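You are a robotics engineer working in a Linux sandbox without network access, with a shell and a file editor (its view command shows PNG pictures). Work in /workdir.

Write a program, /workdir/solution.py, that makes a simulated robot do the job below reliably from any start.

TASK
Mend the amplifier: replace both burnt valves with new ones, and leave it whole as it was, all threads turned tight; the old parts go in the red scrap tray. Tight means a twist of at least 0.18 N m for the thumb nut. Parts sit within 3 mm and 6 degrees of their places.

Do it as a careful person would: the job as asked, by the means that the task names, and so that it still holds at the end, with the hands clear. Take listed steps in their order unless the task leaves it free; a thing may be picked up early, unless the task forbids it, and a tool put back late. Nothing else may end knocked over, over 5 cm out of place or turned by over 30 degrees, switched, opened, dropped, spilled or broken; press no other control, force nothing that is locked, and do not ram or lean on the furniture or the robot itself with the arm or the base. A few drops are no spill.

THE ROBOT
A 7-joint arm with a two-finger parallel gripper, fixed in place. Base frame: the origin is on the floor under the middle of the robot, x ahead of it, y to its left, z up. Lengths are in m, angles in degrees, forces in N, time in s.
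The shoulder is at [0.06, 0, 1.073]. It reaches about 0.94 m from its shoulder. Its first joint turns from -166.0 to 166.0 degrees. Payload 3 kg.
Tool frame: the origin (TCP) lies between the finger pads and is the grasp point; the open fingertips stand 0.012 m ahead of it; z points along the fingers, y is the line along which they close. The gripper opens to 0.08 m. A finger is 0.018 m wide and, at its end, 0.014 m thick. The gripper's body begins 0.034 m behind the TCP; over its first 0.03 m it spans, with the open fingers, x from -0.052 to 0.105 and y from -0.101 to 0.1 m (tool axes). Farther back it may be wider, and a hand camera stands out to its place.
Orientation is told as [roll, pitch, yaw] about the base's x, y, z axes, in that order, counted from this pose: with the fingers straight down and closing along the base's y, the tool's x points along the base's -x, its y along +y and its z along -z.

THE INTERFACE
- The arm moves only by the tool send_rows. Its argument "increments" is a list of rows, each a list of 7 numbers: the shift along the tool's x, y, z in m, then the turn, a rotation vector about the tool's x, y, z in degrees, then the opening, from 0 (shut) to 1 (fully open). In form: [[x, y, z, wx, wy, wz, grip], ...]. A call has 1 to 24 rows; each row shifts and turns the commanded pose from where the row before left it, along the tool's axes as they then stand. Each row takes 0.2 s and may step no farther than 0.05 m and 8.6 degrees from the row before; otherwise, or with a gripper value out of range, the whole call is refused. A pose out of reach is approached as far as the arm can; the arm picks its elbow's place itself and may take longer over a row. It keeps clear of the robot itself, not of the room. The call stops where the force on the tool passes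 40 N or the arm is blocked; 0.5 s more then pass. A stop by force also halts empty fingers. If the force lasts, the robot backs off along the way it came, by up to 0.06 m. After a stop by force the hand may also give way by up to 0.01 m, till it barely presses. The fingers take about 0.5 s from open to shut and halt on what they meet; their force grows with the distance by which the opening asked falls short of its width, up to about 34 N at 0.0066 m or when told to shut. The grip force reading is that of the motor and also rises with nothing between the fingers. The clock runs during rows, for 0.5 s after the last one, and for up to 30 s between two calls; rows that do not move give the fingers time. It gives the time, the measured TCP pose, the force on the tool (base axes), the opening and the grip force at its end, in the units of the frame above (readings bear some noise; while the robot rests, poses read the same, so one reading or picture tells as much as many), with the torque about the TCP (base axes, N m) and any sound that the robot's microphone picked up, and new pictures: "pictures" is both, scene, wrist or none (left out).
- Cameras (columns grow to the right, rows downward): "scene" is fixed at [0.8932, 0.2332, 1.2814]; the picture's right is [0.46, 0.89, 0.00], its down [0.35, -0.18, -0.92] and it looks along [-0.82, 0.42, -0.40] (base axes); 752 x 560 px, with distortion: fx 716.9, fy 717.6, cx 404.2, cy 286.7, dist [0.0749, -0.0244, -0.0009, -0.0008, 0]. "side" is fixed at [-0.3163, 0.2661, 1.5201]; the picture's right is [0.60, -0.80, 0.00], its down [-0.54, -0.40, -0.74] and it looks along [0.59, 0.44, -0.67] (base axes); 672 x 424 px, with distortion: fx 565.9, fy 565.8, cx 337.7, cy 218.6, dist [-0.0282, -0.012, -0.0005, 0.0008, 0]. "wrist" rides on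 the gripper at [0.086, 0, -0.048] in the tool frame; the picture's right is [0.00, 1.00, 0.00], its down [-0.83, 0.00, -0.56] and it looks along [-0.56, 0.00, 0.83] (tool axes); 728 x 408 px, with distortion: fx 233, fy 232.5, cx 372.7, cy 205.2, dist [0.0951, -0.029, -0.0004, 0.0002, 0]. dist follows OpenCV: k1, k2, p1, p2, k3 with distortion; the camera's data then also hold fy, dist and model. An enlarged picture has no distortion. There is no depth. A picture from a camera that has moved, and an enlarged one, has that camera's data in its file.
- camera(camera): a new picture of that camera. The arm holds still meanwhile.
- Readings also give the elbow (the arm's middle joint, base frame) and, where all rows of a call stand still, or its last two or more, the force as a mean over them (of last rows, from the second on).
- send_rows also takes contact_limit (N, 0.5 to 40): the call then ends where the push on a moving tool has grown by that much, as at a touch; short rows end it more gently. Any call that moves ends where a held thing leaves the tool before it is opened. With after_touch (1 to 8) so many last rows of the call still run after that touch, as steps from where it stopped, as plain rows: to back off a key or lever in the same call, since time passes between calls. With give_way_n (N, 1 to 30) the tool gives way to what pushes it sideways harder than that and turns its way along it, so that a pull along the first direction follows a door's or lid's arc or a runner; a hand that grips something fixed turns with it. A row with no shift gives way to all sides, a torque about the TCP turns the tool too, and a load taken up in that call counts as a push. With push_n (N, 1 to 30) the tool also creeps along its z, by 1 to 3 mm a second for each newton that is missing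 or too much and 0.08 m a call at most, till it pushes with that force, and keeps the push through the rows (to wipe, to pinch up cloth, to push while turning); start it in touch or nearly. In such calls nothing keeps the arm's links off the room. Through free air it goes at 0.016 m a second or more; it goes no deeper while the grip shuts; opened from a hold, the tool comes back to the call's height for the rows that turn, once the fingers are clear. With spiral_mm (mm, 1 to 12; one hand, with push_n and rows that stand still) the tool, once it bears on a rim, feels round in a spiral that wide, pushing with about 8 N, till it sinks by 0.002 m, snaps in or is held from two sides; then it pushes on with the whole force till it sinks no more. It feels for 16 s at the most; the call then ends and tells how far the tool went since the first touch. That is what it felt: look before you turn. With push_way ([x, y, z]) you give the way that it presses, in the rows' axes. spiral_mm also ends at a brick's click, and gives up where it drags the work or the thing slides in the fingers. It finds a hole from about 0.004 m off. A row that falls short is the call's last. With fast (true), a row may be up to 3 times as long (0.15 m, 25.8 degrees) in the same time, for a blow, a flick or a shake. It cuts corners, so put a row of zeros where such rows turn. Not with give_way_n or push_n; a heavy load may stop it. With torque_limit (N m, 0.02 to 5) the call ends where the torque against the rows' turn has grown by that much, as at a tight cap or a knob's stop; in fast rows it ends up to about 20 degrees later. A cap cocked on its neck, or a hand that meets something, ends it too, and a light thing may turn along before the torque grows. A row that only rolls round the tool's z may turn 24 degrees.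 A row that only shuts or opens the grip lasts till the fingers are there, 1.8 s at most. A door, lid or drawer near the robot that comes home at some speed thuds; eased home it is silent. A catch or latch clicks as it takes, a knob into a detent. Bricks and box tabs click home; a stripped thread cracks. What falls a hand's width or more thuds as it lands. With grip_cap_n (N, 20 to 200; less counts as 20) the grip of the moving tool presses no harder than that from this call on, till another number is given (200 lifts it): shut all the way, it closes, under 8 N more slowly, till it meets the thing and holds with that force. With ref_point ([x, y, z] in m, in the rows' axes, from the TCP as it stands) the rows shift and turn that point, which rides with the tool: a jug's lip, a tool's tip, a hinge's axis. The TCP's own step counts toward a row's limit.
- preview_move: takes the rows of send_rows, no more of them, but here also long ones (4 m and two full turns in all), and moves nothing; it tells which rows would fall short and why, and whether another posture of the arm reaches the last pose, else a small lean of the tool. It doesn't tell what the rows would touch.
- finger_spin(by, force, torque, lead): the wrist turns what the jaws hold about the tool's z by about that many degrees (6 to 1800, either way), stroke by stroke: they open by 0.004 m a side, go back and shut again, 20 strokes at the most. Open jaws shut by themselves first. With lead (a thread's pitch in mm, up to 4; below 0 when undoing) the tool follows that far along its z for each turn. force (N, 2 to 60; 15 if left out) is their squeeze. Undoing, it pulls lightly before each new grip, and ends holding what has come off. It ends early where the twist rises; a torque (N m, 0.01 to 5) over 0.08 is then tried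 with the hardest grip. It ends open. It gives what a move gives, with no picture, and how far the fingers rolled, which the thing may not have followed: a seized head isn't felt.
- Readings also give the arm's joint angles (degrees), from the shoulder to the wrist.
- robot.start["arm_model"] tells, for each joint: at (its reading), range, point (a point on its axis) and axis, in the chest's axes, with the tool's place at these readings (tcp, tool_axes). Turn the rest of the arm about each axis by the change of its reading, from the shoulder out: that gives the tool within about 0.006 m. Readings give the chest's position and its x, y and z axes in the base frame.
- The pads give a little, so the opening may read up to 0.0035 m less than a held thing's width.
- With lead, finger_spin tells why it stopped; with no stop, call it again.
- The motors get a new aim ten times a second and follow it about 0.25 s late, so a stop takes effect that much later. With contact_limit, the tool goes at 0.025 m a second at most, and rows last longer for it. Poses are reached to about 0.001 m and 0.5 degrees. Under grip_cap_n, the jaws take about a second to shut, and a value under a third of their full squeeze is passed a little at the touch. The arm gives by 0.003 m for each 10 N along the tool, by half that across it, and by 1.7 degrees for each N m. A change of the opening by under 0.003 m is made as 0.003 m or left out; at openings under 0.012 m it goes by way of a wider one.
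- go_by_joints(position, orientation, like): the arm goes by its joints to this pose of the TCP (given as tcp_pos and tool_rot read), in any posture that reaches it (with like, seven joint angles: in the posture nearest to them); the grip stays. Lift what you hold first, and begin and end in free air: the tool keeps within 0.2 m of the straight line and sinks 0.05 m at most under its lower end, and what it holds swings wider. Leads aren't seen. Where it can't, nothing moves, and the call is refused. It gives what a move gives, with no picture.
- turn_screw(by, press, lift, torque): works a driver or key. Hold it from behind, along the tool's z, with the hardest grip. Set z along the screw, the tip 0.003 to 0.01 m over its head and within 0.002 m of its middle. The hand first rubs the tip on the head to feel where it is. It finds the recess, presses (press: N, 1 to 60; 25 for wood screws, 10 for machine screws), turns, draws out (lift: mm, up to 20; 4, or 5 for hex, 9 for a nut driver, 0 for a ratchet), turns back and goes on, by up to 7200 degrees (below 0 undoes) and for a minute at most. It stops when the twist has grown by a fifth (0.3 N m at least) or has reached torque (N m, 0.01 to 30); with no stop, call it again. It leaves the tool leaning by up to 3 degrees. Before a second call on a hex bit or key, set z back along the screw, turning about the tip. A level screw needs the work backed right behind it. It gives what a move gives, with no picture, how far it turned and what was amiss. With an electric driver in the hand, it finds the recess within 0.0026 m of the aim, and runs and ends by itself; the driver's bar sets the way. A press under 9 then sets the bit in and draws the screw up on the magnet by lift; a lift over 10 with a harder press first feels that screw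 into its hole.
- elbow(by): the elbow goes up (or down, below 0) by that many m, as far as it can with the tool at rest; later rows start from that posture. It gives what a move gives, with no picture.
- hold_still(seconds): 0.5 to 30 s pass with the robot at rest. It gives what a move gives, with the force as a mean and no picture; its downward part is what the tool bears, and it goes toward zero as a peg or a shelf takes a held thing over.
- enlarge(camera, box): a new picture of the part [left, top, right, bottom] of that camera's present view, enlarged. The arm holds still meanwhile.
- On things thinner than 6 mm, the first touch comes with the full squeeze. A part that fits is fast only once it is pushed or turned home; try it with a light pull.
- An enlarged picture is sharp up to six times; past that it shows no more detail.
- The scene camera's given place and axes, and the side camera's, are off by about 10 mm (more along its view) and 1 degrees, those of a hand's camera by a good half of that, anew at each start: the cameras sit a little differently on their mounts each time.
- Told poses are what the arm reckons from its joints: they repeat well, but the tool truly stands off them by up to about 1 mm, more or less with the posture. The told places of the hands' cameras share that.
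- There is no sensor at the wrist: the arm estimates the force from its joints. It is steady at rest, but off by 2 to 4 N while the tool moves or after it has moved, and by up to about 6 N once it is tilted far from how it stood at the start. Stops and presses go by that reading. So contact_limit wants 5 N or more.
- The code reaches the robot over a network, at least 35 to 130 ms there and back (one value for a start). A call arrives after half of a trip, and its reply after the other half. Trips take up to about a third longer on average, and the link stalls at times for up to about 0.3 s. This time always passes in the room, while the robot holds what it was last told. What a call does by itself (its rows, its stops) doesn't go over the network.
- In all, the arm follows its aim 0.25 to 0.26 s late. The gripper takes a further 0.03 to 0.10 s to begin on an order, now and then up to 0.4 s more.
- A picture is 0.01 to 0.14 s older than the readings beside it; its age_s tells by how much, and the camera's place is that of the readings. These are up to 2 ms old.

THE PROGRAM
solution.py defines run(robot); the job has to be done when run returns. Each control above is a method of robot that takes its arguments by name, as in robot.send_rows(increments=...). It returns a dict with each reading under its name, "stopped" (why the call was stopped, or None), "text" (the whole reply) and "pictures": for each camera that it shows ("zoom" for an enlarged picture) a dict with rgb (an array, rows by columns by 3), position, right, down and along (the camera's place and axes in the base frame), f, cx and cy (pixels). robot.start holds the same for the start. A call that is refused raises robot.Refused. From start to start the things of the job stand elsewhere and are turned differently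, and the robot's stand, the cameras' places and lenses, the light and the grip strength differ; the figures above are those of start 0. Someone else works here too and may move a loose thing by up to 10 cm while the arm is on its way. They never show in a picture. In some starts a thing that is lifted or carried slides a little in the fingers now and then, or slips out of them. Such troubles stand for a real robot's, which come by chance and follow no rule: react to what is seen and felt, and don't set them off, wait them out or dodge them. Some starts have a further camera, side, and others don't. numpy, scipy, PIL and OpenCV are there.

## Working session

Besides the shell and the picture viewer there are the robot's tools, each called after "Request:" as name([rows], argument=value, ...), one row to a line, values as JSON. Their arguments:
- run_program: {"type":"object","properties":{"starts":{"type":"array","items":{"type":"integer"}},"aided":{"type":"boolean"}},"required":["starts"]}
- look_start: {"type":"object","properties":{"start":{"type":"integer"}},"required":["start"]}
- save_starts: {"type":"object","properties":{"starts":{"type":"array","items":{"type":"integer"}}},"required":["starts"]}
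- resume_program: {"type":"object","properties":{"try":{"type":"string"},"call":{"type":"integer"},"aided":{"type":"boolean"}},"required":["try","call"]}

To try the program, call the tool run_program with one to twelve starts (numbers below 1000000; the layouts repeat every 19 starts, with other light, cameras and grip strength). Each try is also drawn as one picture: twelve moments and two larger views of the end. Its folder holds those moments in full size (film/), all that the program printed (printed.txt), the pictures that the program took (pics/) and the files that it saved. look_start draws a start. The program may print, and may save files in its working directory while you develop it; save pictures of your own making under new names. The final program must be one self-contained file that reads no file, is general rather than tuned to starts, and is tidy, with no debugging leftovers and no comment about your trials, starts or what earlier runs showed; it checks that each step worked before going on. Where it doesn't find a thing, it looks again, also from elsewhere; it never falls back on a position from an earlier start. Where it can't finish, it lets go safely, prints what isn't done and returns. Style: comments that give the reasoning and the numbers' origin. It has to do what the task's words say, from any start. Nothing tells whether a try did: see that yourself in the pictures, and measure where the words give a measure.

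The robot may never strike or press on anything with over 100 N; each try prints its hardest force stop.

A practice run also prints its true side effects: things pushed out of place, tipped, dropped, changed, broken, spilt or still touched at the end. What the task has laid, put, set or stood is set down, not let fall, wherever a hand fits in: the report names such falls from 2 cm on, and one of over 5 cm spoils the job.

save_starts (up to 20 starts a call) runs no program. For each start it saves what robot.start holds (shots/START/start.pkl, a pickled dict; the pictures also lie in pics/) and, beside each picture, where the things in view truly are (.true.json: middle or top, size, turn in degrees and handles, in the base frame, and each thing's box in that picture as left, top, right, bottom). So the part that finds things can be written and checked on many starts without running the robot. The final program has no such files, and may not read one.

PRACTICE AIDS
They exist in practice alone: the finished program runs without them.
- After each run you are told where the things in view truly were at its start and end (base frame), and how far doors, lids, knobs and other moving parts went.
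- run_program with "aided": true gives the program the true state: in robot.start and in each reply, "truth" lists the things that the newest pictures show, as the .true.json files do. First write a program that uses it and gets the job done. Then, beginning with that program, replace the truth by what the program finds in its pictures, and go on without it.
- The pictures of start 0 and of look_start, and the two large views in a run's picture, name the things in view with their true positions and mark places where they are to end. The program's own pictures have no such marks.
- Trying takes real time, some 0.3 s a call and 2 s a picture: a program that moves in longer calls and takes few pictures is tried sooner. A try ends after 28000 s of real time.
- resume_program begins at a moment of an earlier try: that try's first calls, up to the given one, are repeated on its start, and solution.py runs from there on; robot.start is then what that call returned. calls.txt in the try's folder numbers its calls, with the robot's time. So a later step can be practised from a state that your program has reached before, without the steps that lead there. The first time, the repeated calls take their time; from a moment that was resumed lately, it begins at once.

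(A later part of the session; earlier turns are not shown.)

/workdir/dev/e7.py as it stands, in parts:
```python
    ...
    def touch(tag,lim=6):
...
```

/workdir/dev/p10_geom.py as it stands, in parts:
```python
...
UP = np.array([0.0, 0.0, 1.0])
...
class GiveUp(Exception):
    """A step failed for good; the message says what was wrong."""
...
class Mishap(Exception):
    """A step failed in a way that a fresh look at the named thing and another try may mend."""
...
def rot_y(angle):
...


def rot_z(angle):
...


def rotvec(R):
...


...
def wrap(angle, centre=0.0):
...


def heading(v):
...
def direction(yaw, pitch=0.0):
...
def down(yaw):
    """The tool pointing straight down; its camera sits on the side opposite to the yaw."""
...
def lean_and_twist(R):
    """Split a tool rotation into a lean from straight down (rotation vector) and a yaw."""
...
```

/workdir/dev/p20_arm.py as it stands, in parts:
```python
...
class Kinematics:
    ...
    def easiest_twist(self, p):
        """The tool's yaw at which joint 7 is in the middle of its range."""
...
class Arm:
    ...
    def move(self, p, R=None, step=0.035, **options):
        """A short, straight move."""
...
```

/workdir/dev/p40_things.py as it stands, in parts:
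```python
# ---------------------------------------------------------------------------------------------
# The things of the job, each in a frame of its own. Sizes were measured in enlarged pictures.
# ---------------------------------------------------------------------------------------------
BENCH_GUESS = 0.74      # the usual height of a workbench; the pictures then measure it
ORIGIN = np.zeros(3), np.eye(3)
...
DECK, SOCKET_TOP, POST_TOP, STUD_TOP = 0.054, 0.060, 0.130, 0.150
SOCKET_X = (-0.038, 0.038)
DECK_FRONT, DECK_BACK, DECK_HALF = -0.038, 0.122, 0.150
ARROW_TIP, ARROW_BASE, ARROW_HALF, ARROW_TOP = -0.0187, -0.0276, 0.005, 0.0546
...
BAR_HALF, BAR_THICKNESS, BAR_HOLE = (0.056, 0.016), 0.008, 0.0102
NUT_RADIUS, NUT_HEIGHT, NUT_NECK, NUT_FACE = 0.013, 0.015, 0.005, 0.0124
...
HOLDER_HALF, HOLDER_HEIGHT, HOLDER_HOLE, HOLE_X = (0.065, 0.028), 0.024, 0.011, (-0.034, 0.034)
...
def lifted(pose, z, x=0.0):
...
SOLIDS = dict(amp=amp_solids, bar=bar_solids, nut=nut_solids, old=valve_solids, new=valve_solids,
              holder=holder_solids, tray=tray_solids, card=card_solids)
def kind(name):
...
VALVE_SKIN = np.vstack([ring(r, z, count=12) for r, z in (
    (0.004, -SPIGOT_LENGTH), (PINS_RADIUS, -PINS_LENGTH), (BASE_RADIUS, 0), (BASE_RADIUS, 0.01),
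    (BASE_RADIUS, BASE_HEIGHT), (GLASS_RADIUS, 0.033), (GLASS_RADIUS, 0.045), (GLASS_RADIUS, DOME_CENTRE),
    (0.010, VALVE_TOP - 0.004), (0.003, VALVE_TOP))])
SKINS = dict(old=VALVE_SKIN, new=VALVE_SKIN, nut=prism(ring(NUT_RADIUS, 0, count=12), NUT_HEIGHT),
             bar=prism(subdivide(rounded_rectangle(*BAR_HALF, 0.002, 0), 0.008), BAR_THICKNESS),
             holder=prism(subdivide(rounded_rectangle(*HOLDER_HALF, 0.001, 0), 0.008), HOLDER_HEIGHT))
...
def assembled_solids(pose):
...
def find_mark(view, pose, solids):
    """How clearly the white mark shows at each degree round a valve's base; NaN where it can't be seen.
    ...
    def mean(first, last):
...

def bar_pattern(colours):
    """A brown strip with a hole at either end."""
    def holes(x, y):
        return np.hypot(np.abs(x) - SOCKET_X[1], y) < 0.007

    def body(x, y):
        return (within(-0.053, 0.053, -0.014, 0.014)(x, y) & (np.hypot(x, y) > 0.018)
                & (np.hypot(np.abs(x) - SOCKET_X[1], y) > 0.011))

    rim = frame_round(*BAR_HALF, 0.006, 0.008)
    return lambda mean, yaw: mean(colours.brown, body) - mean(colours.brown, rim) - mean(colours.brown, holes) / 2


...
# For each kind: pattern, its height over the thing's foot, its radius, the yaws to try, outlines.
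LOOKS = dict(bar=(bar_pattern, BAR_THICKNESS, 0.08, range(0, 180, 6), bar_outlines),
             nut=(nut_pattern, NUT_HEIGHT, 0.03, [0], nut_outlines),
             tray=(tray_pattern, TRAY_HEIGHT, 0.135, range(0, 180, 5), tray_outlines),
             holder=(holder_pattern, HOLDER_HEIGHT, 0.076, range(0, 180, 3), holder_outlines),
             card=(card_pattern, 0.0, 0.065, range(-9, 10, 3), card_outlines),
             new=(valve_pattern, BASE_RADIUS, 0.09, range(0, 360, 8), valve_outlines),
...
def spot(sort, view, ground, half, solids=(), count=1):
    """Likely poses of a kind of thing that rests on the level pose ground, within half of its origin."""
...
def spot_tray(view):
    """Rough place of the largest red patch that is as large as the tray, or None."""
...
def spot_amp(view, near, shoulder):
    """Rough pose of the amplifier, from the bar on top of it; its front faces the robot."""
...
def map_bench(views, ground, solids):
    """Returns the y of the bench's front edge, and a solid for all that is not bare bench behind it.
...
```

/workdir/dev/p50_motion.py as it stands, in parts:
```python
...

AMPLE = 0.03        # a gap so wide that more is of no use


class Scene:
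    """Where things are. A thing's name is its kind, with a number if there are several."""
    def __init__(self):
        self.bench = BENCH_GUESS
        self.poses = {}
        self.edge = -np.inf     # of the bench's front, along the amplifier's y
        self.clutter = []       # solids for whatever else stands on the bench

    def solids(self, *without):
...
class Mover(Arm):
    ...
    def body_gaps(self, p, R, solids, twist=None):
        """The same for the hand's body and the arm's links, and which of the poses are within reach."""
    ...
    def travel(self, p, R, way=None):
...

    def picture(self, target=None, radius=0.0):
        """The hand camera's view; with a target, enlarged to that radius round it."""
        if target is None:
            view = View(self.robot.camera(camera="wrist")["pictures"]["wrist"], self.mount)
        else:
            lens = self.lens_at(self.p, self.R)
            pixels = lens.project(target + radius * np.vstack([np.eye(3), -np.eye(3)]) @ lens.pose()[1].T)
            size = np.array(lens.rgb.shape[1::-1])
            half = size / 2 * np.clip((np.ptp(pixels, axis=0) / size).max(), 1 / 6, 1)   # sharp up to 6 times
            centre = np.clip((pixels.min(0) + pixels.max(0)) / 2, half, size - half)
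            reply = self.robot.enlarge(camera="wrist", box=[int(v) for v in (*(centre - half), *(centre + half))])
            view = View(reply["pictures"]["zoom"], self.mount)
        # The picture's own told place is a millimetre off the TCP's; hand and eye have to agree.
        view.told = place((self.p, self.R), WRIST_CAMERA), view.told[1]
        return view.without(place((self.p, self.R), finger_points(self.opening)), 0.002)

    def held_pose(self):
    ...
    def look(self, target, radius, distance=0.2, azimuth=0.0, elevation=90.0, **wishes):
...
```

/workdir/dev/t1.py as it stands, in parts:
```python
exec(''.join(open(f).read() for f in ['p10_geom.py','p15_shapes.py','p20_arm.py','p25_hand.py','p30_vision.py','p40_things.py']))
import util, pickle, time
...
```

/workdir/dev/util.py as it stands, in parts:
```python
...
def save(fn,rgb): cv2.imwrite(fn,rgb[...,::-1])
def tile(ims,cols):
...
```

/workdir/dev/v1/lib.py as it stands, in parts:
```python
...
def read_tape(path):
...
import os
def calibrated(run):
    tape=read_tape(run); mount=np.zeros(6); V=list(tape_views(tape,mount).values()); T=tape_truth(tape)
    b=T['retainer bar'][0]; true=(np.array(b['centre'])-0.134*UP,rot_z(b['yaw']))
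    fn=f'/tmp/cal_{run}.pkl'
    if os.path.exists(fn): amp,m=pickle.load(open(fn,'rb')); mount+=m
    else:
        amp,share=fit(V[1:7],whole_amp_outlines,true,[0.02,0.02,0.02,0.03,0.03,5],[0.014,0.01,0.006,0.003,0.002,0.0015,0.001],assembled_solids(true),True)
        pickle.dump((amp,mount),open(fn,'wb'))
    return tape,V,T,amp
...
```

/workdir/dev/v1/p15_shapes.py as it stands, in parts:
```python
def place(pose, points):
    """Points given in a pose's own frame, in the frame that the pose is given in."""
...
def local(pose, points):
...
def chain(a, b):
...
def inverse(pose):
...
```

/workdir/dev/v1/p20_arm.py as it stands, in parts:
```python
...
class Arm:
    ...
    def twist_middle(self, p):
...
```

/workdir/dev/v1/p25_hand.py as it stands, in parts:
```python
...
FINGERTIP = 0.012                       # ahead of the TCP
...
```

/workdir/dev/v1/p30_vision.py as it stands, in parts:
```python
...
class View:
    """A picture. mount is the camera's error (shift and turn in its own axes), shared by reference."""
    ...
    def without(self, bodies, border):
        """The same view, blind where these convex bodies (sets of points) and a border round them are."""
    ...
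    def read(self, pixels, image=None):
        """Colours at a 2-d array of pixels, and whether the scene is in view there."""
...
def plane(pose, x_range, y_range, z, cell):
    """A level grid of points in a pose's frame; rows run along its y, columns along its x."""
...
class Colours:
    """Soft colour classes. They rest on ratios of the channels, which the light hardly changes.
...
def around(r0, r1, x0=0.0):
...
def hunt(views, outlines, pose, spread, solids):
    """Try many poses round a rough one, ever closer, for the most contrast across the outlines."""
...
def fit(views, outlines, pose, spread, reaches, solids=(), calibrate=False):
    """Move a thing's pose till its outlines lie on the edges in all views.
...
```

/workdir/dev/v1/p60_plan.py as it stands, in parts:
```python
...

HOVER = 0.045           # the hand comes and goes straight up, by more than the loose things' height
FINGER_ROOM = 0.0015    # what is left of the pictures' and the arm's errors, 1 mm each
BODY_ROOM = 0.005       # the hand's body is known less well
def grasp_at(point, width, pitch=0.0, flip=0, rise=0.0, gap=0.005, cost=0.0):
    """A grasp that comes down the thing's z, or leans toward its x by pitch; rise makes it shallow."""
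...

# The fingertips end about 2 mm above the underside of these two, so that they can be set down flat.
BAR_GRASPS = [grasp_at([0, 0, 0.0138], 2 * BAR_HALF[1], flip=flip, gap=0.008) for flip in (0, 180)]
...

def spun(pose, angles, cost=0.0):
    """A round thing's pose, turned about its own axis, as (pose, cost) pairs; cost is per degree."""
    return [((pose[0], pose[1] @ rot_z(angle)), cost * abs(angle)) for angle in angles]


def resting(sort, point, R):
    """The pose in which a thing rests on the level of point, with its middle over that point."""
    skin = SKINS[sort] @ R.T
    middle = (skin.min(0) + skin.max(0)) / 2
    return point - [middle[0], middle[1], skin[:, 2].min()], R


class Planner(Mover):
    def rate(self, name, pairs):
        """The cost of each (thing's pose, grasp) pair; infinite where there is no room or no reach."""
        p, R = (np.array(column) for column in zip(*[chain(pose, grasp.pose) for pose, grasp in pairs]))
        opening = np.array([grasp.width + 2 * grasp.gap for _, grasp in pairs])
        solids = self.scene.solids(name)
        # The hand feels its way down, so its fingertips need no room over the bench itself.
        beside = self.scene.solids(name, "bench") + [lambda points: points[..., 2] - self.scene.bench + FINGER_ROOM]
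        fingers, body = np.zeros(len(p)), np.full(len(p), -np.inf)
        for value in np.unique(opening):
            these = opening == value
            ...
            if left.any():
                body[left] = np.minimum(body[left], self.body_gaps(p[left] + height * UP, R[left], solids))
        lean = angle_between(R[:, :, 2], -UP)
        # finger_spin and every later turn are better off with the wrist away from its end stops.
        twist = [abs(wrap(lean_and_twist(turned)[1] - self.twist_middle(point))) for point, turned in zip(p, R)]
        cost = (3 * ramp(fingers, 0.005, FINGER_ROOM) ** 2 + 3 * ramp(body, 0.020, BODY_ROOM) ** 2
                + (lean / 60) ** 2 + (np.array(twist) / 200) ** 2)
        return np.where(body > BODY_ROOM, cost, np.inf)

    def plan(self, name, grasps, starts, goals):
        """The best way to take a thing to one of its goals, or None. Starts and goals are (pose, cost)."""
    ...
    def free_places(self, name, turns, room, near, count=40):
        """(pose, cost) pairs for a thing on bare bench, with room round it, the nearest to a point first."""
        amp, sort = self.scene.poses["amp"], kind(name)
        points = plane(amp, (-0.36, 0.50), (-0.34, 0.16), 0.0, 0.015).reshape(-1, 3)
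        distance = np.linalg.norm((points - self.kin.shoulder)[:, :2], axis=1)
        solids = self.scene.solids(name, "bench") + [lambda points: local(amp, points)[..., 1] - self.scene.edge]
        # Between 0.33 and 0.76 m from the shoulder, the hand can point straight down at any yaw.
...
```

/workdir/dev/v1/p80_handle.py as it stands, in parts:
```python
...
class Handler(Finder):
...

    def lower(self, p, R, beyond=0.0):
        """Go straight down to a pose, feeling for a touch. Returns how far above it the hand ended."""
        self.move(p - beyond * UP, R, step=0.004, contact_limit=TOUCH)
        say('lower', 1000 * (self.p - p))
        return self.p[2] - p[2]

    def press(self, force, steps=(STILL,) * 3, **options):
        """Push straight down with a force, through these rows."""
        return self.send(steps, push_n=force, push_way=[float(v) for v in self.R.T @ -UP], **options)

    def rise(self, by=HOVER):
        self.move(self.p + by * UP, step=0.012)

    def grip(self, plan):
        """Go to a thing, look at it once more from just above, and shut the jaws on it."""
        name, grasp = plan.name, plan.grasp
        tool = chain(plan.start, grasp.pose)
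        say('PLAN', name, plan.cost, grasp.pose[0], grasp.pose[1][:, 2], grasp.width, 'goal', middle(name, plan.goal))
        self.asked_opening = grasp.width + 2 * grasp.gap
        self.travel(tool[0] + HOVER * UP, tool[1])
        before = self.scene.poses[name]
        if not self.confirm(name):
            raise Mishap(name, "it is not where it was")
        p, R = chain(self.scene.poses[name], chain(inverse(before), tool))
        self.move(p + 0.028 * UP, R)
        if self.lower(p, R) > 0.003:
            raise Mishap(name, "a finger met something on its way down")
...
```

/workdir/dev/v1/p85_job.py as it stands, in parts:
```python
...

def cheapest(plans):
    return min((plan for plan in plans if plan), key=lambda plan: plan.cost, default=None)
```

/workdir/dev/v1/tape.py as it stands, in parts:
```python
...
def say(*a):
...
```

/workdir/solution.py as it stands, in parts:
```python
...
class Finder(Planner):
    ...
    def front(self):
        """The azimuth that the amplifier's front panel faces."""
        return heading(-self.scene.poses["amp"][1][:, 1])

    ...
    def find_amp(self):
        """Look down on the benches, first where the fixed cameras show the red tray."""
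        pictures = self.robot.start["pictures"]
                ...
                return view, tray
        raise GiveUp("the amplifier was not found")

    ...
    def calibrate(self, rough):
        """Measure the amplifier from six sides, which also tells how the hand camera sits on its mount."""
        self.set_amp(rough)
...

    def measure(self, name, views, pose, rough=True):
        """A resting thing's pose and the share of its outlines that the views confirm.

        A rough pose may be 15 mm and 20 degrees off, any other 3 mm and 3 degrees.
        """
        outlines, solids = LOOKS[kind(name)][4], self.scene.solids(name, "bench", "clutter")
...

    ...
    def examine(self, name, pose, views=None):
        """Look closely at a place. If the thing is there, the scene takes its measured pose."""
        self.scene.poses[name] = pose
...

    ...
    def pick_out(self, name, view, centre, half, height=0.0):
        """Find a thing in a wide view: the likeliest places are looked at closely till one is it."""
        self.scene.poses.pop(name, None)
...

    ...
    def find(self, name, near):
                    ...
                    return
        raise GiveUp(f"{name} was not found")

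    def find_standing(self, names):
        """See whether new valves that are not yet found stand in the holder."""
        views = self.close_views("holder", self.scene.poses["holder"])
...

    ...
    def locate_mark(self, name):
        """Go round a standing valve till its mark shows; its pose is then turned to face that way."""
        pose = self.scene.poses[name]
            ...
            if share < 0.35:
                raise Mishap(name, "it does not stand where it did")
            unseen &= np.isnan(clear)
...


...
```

View /workdir/pics/a.png

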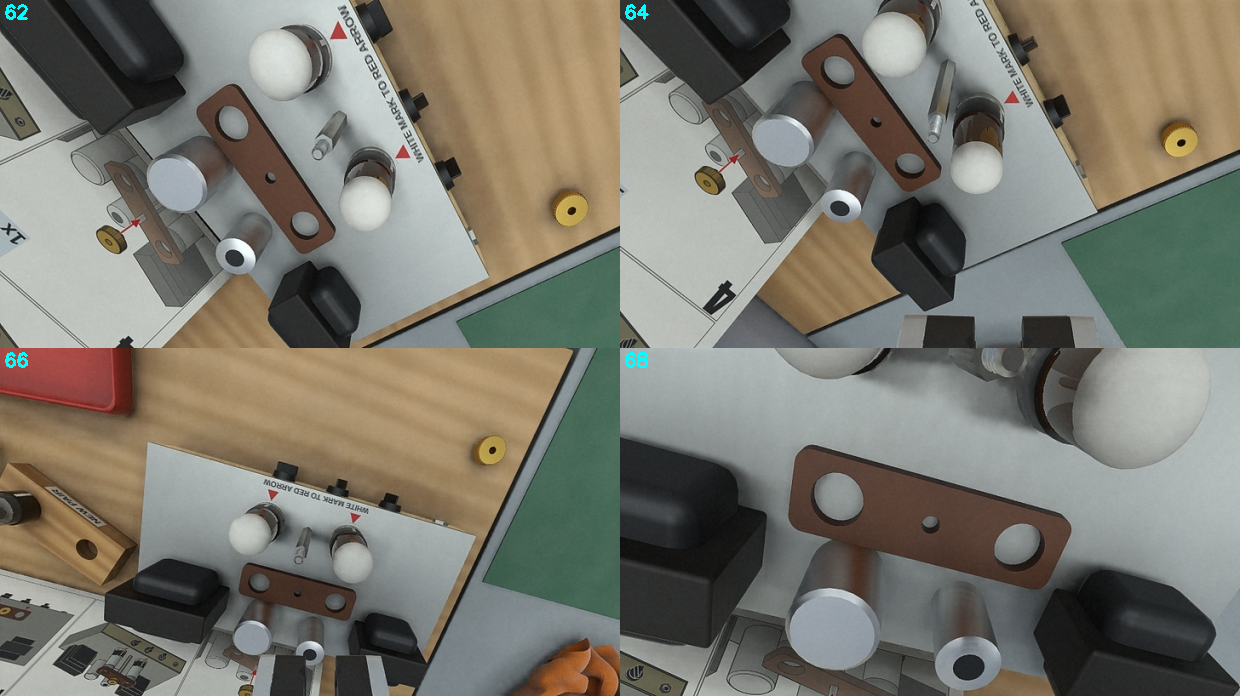

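```bash
cd /workdir/dev; python3 - <<'EOF'
s=open('p40_things.py').read()
s=s.replace('''def bar_pattern(colours):''','''def amp_pattern(colours):
    """Its two red arrows on the grey deck."""
    def arrow(x0, r0, r1):
        return lambda x, y: around(r0, r1, x0)(x, y - (ARROW_TIP + 2 * ARROW_BASE) / 3)

    return lambda mean, yaw: np.minimum(*(mean(colours.red, arrow(x, 0, 0.003)) - mean(colours.red, arrow(x, 0.008, 0.012))
                                          for x in SOCKET_X))


def bar_pattern(colours):''')
s=s.replace('''LOOKS = dict(bar=(bar_pattern''','''LOOKS = dict(amp=(amp_pattern, ARROW_TOP, 0.06, range(-45, 46, 3), deck_outlines),
             bar=(bar_pattern''')
open('p40_things.py','w').write(s)

s=open('p50_motion.py').read()
s=s.replace('''AMPLE = 0.03        # a gap so wide that more is of no use
''','''AMPLE = 0.03        # a gap so wide that more is of no use
HOVER = 0.045       # the hand comes and goes straight up, by more than the loose things' height
TOUCH = 6.0         # N; the force reading is off by up to 4 N while the arm moves
''')
s=s.replace('''        self.poses = {}
        self.edge = -np.inf     # of the bench's front, along the amplifier's y
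''','''        self.poses = {}
        self.frame = ORIGIN     # where the amplifier first stood
        self.edge = -np.inf     # of the bench's front, along that frame's y
''')
s=s.replace('''    def picture(self''','''    def lower(self, p, R, beyond=0.0):
        """Go straight down to a pose, feeling for a touch. Returns how far above it the hand ended.

        A stop takes 0.25 s; at 2.5 mm a row, the push then peaks at about 10 N over the touch.
        """
        self.move(p - beyond * UP, R, step=0.0025, contact_limit=TOUCH)
        say('lower', 1000 * (self.p - p))
        return self.p[2] - p[2]

    def rise(self, by=HOVER):
        self.move(self.p + by * UP, step=0.012)

    def feel_top(self, point, doubt):
        """The height of a flat top near this point, by the shut fingertips; None if they meet none."""
        self.asked_opening = 0.0
        p, R = point + FINGERTIP * UP, down(self.kin.easiest_twist(point) - 45)
        self.travel(p + (doubt + 0.005) * UP, R)
        touches = [np.inf]
        # A jerk of the arm can pass for a touch, but not twice at one height.
        while len(touches) < 5 and (len(touches) < 2 or abs(touches[-1] - touches[-2]) > 0.001):
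            touches.append(self.lower(p, R, beyond=doubt + 0.003))
            self.rise(0.008)
        self.rise()
        return point[2] + touches[-1] if touches[-1] > -doubt else None

    def picture(self''')
open('p50_motion.py','w').write(s)

s=open('p60_plan.py').read()
s=s.replace('''HOVER = 0.045           # the hand comes and goes straight up, by more than the loose things' height
''','')
a=s.index('# The fingertips end about 2 mm'); b=s.index('def spun(')
s=s[:a]+'''def bar_grasps():
    """Across its width. The first two come straight down on its middle, 2 mm short of its underside."""
    return [grasp_at([x, 0, 0.004], 2 * BAR_HALF[1], pitch, flip, rise, gap, 40 * abs(x) + abs(pitch) / 10 + a + b)
            for x in (0, -0.016, 0.016, -0.032, 0.032, -0.046, 0.046) for pitch in (0, -15, 15, -30, 30, -45, 45)
            for rise, a in ((0.0098 + 0.00008 * abs(pitch), 0),) for gap, b in ((0.008, 0), (0.003, 2)) for flip in (0, 180)]


def nut_grasps():
    """Across its head, from any side. The first comes straight down, 3 mm short of its underside."""
    return [grasp_at([0, 0, 0.010], 2 * NUT_RADIUS, pitch, flip, rise, gap, pitch / 30 + a + b)
            for pitch in range(0, 181, 10) for rise, a in ((0.0048, 0), (0.007, 0.5), (0.009, 2))
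            for gap, b in ((0.009, 0), (0.003, 2)) for flip in (0, 180)]


'''+s[b:]
s=s.replace('''                body[left] = np.minimum(body[left], self.body_gaps(p[left] + height * UP, R[left], solids))
''','''                gaps, reached = self.body_gaps(p[left] + height * UP, R[left], solids)
                body[left] = np.where(reached, np.minimum(body[left], gaps), -np.inf)
''')
s=s.replace('''        twist = [abs(wrap(lean_and_twist(turned)[1] - self.twist_middle(point))) for point, turned in zip(p, R)]
''','''        twist = wrap(lean_and_twist(R)[1] - self.kin.easiest_twist(p))
''')
s=s.replace('''                + (lean / 60) ** 2 + (np.array(twist) / 200) ** 2)''','''                + (lean / 60) ** 2 + (twist / 200) ** 2 + 5 * self.tried(p, R))''')
s=s.replace('''        amp, sort = self.scene.poses["amp"], kind(name)
        points = plane(amp, (-0.36''','''        frame, sort = self.scene.frame, kind(name)
        points = plane(frame, (-0.36''').replace("local(amp, points)[..., 1] - self.scene.edge","local(frame, points)[..., 1] - self.scene.edge")
s=s.replace('''def resting(''','''def cheapest(plans):
    return min((plan for plan in plans if plan), key=lambda plan: plan.cost, default=None)


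def resting(''')
open('p60_plan.py','w').write(s)
EOF
cat > p70_find.py <<'EOF'


# ---------------------------------------------------------------------------------------------
# Finding the things on the bench, and finding them again.
# ---------------------------------------------------------------------------------------------

NEW, OLD = ("new 0", "new 1"), ("old 0", "old 1")
# The least pattern score and outline share that are taken for the thing itself.
CONVINCING = dict(amp=(0.3, 0.45), bar=(0.4, 0.45), nut=(0.3, 0.45), tray=(0.45, 0.5), holder=(0.8, 0.45),
                  card=(0.5, 0.15), new=(0.4, 0.45), old=(0.3, 0.4))
RADIUS = dict(amp=0.13, tray=0.125, holder=0.085, bar=0.07, nut=0.03, new=0.06, old=0.06)   # that a picture needs
NUT_SEAT = POST_TOP + BAR_THICKNESS
THREAD = 0.006          # the nut rests on the thread's start this much above its seat


def is_valve(name):
    return kind(name) in ("new", "old")


def standing(pose):
    return pose[1][2, 2] > 0.7


def middle(name, pose):
    return place(pose, [0, 0, 0.029 if is_valve(name) else DECK if name == "amp" else 0.008])


def same_seat(a, b):
    """Whether two upright poses are on one pin or in one hole."""
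    return standing(a) and np.linalg.norm((a[0] - b[0])[:2]) < 0.006 and abs(a[0][2] - b[0][2]) < 0.012


class Finder(Planner):
    def amp(self, x=0.0, y=0.0, z=0.0):
        return place(self.scene.poses["amp"], [x, y, z])

    def front(self):
        """The azimuth that the amplifier's front panel faces."""
        return heading(-self.scene.poses["amp"][1][:, 1])

    def on_bench(self, x, y):
        return place(self.scene.frame, [x, y, 0.0])

    def on_deck(self, point):
        x, y, z = local(self.scene.poses["amp"], point)
        return abs(x) < DECK_HALF and DECK_FRONT < y < DECK_BACK and z > DECK - 0.005

    def sockets(self):
        """A valve's poses in the sockets: its mark faces the red arrow in front."""
        return [(self.amp(x, 0, SOCKET_TOP), rot_z(self.front())) for x in SOCKET_X]

    def holes(self):
        return [lifted(self.scene.poses["holder"], HOLDER_HEIGHT, x) for x in HOLE_X]

    def vacant(self, seats, but=None):
        valves = [pose for name, pose in self.scene.poses.items() if is_valve(name) and name != but]
        return [seat for seat in seats if all(np.linalg.norm(pose[0] - seat[0]) > 0.015 for pose in valves)]

    def seats(self, name):
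        """The places on the amplifier that hold a part."""
        if is_valve(name):
            return self.sockets()
        return [lifted(self.scene.poses["amp"], z) for part, z in (("bar", POST_TOP), ("nut", NUT_SEAT)) if part == name]

    def mounted(self, name):
        return name in self.scene.poses and any(same_seat(self.scene.poses[name], seat) for seat in self.seats(name))

    # The amplifier

    def find_amp(self):
        """Look down on the benches, first where the fixed cameras show the red tray."""
        pictures = self.robot.start["pictures"]
        trays = [spot_tray(View(pictures[camera])) for camera in pictures if camera != "wrist"]
        azimuths = [self.kin.azimuth(tray) + 15 for tray in trays if tray is not None]
        here = self.kin.azimuth(self.p)
        azimuths += sorted(range(-140, 141, 40), key=lambda azimuth: abs(azimuth - here))
        for azimuth in azimuths:
            # From 0.4 m over the bench, the wide hand camera takes in all of it.
            self.travel(self.kin.shoulder * [1, 1, 0] + 0.45 * direction(azimuth) + (BENCH_GUESS + 0.41) * UP, down(azimuth))
            view = self.picture()
            tray = spot_tray(view)
            amp = None if tray is None else spot_amp(view, tray, self.kin.shoulder)
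            if amp is not None and self.calibrate(amp):
                return view, tray
        raise GiveUp("the amplifier was not found")

    def set_amp(self, amp):
        amp = amp[0], rot_z(heading(amp[1][:, 0]))
        self.scene.bench, self.scene.frame = amp[0][2], amp
        self.scene.poses.update(amp=amp, bar=lifted(amp, POST_TOP), nut=lifted(amp, NUT_SEAT))
        self.scene.poses.update(zip(OLD, self.sockets()))
        self.scene.poses["card"] = self.amp(0.42, 0.14), amp[1]         # till it is measured: a wide one

    def calibrate(self, rough):
        """Measure the amplifier from six sides, which also tells how the hand camera sits on its mount."""
        self.set_amp(rough)
        views = []
        for side, elevation, distance, lean in ((0, 75, 0.36, -20), (0, 85, 0.2, 0), (-80, 60, 0.2, 0),
                                                (0, 45, 0.18, 25), (80, 60, 0.2, 0), (170, 80, 0.22, 0)):
            yaw = self.front() + 180 + side
            views.append(self.look(self.amp(0, -0.005, 0.10), 0.075, distance, yaw + 180, elevation,
                                   yaw=yaw, lean=lean * np.cross(-UP, direction(yaw))))

        def adjust(amp, z_doubt, reaches):
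            self.mount[:] = 0
            amp, share = fit(views, whole_amp_outlines, amp, [0.02, 0.02, z_doubt, 0.03, 0.03, 5],
                             reaches, assembled_solids(amp), calibrate=True)
            say('calibrate', amp[0], heading(amp[1][:, 0]), share, self.mount)
            return share, amp

        reaches = [0.014, 0.01, 0.006, 0.003, 0.002, 0.0015, 0.001]
        share, amp = max((adjust(rough, doubt, reaches) for doubt in (0.002, 0.02)), key=lambda pair: pair[0])
        if share > 0.3:
            # The pictures hardly tell the amplifier's height from the camera's; a touch on the nut does.
            self.set_amp(amp)
            top = self.feel_top(self.amp(z=NUT_SEAT + NUT_HEIGHT), 0.018)
            if top is not None:
                amp = np.append(amp[0][:2], top - NUT_SEAT - NUT_HEIGHT), amp[1]
                share, amp = max((adjust(amp, 0.0001, reaches[k:]) for k in (0, 1)), key=lambda pair: pair[0])
                share, amp = adjust(amp, 0.0001, reaches) if share < 0.6 else (share, amp)
                self.set_amp(amp)
                if share > 0.6:
                    return True
        self.mount[:], self.scene = 0, Scene()
        return False

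    def move_amp(self, pose):
        """Take a new pose for the amplifier, and for all that rides on it."""
        change = chain((np.append(pose[0][:2], self.scene.bench), rot_z(heading(pose[1][:, 0]))), inverse(self.scene.poses["amp"]))
        for name in [name for name, old in self.scene.poses.items() if name == "amp" or self.on_deck(old[0])]:
            self.scene.poses[name] = chain(change, self.scene.poses[name])

    def find_amp_again(self):
        for side in (None, 0, 60, -60):
            if side is not None:
                score, pose = spot("amp", self.wide_view(self.amp(), side), self.ground(self.amp()), 0.12)[0]
                if score < CONVINCING["amp"][0]:
                    continue
                self.move_amp(pose)
            pose = self.scene.poses["amp"]
            pose, share = self.measure("amp", self.close_views("amp", pose), pose)
            say('amp again', share, 1000 * (pose[0] - self.amp()), rotvec(pose[1] @ self.scene.poses["amp"][1].T))
            if share > CONVINCING["amp"][1]:
                return self.move_amp(pose)
        raise GiveUp("the amplifier was not found again")

    # Loose things

    def measure(self, name, views, pose, rough=True):
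        """A resting thing's pose and the share of its outlines that the views confirm.

        A rough pose may be 15 mm and 20 degrees off, any other 3 mm and 3 degrees.
        """
        outlines, solids = LOOKS[kind(name)][4], self.scene.solids(name, "bench", "clutter")
        if self.held:
            solids += SOLIDS[kind(self.held)](self.held_pose())
        if not is_valve(name):
            reaches = [0.008, 0.005, 0.003, 0.0015, 0.001] if rough else [0.003, 0.0015, 0.001]
            return fit(views, outlines, pose, [0.01, 0.01, 0.0004, 0.05, 0.05, 0.01 if name == "nut" else 5], reaches, solids)
        if standing(pose):
            pose = hunt(views, upright_outlines, pose, [0.003, 0.003, 0, 0, 0, 0], solids) if rough else pose
            return fit(views, upright_outlines, pose, [0.002, 0.002, 0.0003, 0.1, 0.1, 0.01], [0.0015, 0.001], solids)
        if "holder" in self.scene.poses:        # its shaded side and its holes would pass for the black base
            views = [view.without([place(self.scene.poses["holder"], SKINS["holder"])], 0.0005) for view in views]
        if not rough:
            return fit(views, outlines, pose, [0.001, 0.001, 0.0002, 0.1, 0.1, 1], [0.002, 0.0015, 0.001], solids)
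        level, found = np.append(middle(name, pose)[:2], place(pose, VALVE_SKIN)[:, 2].min()), []
        # On its base and its thinner glass a valve dips by 2 degrees; with its pins on the holder, by 11.
        for dip, doubt in ((2, 0.0), (11, 0.08)):
            pose = resting("new", level, rot_z(heading(pose[1][:, 2])) @ rot_y(90 + dip))
            pose = hunt(views, outlines, pose, [0.006, 0.006, 0, 0, 0, 10], solids)
            pose, share = fit(views, outlines, pose, [0.002, 0.002, 0.0004, 0.3, 0.3, 3], [0.002, 0.0015, 0.001], solids)
            found.append((pose, share - doubt))
        return max(found, key=lambda pair: pair[1])

    def close_views(self, name, pose):
        if is_valve(name) and not standing(pose):
            pins = heading(-pose[1][:, 2])
            sides = [(pins, 88), (pins - 50, 60), (pins + 50, 60)]
        else:
            sides = [(self.front(), 55 if is_valve(name) else 80), (self.front() + 45, 55)]
        radius = RADIUS[kind(name)]
        return [self.look(middle(name, pose), radius, 0.12 + radius, *side) for side in sides]

    def examine(self, name, pose, views=None):
        """Look closely at a place. If the thing is there, the scene takes its measured pose."""
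        self.scene.poses[name] = pose
        pose, share = self.measure(name, views or self.close_views(name, pose), pose)
        del self.scene.poses[name]
        say('examine', name, share, 1000 * local(self.scene.frame, middle(name, pose)), wrap(heading(pose[1][:, 2 if is_valve(name) and not standing(pose) else 0]) - self.front() - 90))
        if share > CONVINCING[kind(name)][1]:
            self.scene.poses[name] = pose
        return name in self.scene.poses

    def confirm(self, name):
        """One picture from where the hand is: is the thing still in its place? A loose one's is trimmed."""
        pose = self.scene.poses[name]
        now, share = self.measure(name, [self.picture(middle(name, pose), RADIUS[kind(name)])], pose, rough=False)
        say('confirm', name, share, 1000 * (middle(name, now) - middle(name, pose)), rotvec(now[1] @ pose[1].T)[2])
        if name == "amp" or self.mounted(name):
            return share > 0.25 and np.linalg.norm(now[0] - pose[0]) < 0.0025
        if share > 0.3:
            self.scene.poses[name] = now
        return share > 0.3

    def ground(self, point, height=0.0):
        return np.append(point[:2], self.scene.bench + height), self.scene.frame[1]

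    def wide_view(self, centre, side=0.0):
        return self.look(self.ground(centre)[0], 0.19, 0.33, self.front() + side, 80)

    def pick_out(self, name, view, centre, half, heights=(0.0,)):
        """Find a thing in a wide view: the likeliest places are looked at closely till one is it."""
        self.scene.poses.pop(name, None)
        solids = self.scene.solids("bench", "clutter")
        spots = [(score, pose) for height in heights
                 for score, pose in spot(kind(name), view, self.ground(centre, height), half, solids, count=3)
                 if height != DECK or self.on_deck(middle(name, pose))]
        for score, pose in sorted(spots, key=lambda pair: -pair[0])[:3]:
            say('spot', name, score, 1000 * local(self.scene.frame, middle(name, pose)))
            if score > CONVINCING[kind(name)][0] and self.examine(name, pose, [view] if name in ("tray", "card") else None):
                return True
        return False

    def find(self, name, near):
        """Search the seats and the bench round a place, then all over, then once more from another side."""
        self.scene.poses.pop(name, None)
        seats = self.vacant(self.sockets() + self.holes()) if is_valve(name) else self.seats(name)
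        for p, R in seats:
            if np.linalg.norm((p - near)[:2]) < 0.03 and self.examine(name, (p + THREAD * UP * (name == "nut"), R)):
                return
        heights = [0.0] if name in ("tray", "holder") else [0.0, DECK]
        for side in (0, 120):
            for centre in (near, self.on_bench(0.29, -0.01), self.on_bench(0.0, -0.12), self.on_bench(0.0, 0.08)):
                if self.pick_out(name, self.wide_view(centre, side), centre, 0.15, heights):
                    return
            if kind(name) == "new" and self.find_standing([name]):
                return
        raise GiveUp(f"{name} was not found")

    def find_again(self, name, last):
        """Look for a thing where it was last, and if it isn't there, round about."""
        if name == "amp" or self.mounted(name):
            self.find_amp_again()
        if name not in ("amp", "card") and not (name in self.scene.poses and self.examine(name, self.scene.poses[name])):
            self.find(name, middle(name, last))

    def find_standing(self, names):
        """See whether new valves that are not yet found stand in the holder."""
        views = self.close_views("holder", self.scene.poses["holder"])
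        for hole in self.vacant(self.holes()):
            missing = [name for name in names if name not in self.scene.poses]
            if missing:
                self.examine(missing[0], hole, views)
        return all(name in self.scene.poses for name in names)

    def survey(self):
        overview, tray = self.find_amp()
        right = self.wide_view(self.amp(0.29, -0.01))
        wide_card = self.scene.poses["card"]
        if not self.pick_out("card", right, self.amp(0.29, 0.16), (0.2, 0.05)):
            self.scene.poses["card"] = wide_card
        for name, centre, half in (("tray", tray, 0.06), ("holder", self.amp(0.29, 0.03), 0.12)):
            if not self.pick_out(name, right, centre, half):
                self.find(name, centre)
        self.find_standing(NEW)
        front = self.wide_view(self.amp(0.0, -0.12))
        for name in NEW:
            if not (name in self.scene.poses or self.pick_out(name, right, self.amp(0.29, 0.03), 0.13)
                    or self.pick_out(name, front, self.amp(0, -0.12), (0.2, 0.08))):
                self.find(name, self.amp(0.36, 0.08))
        self.scene.edge, clutter = map_bench([overview, right, front], self.scene.frame, self.scene.solids("bench"))
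        self.scene.clutter = [clutter]

    def locate_mark(self, name):
        """Go round a standing valve till its mark shows; its pose is then turned to face that way."""
        pose = self.scene.poses[name]
        unseen, tried = np.ones(360, bool), []
        for _ in range(5):
            # Next comes the side with the most that is still unseen, and that was not tried yet.
            gain = ndimage.uniform_filter1d(unseen.astype(float), 110, mode="wrap")
            azimuths = np.arange(360) + heading(pose[1][:, 0])
            gain -= 0.001 * np.abs(wrap(azimuths - self.front())) + sum(np.abs(wrap(azimuths - a)) < 25 for a in tried)
            tried.append(azimuths[np.argmax(gain)])
            view = self.look(place(pose, [0, 0, 0.014]), 0.035, 0.15, tried[-1], 48)
            now, share = self.measure(name, [view], pose)
            clear = find_mark(view, now, self.scene.solids(name, "bench", "clutter"))
            say('mark', share, np.nanmax(np.append(clear, -9)), np.argmax(np.nan_to_num(clear)), int(np.isfinite(clear).sum()), 1000 * local(self.scene.frame, now[0]))
            if share < 0.35:
                raise Mishap(name, "it does not stand where it did")
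            unseen &= np.isnan(clear)
            if np.any(clear > 0.2):
                self.scene.poses[name] = now[0], now[1] @ rot_z(np.nanargmax(clear))
                return True
        return False
EOF
```

```text
(no output)
```

```bash
cd /workdir/dev; cat > t32.py <<'EOF'
from lib import *
ims=[]
for run in('022_start42','022_start43','022_start46','022_start47'):
    t=read_tape(run)
    # the look into the tray: last picture with tray + 2 burnt valves low
    for n,(name,k,r) in enumerate(t):
        if name=='enlarge' and sum(1 for x in r.get('truth') or [] if x['name']=='burnt valve' and x['centre'][2]<0.78)==2:
            rgb=r['pictures']['zoom']['rgb']; print(run,n,rgb.shape)
            c=Colours(cv2.blur(rgb.astype(np.float32),(3,3)),np.ones(rgb.shape[:2],bool))
            ims+=[cv2.resize(rgb,None,fx=.7,fy=.7),cv2.resize(np.uint8(np.dstack([c.red,c.grey*c.dark,c.pale])*255),None,fx=.7,fy=.7)]; break
util.save('/workdir/pics/a.png',util.tile(ims,2))
EOF
python3 t32.py
```

```text
022_start42 98 (409, 728, 3)
022_start43 99 (409, 728, 3)
022_start46 136 (409, 728, 3)
022_start47 162 (409, 728, 3)
```

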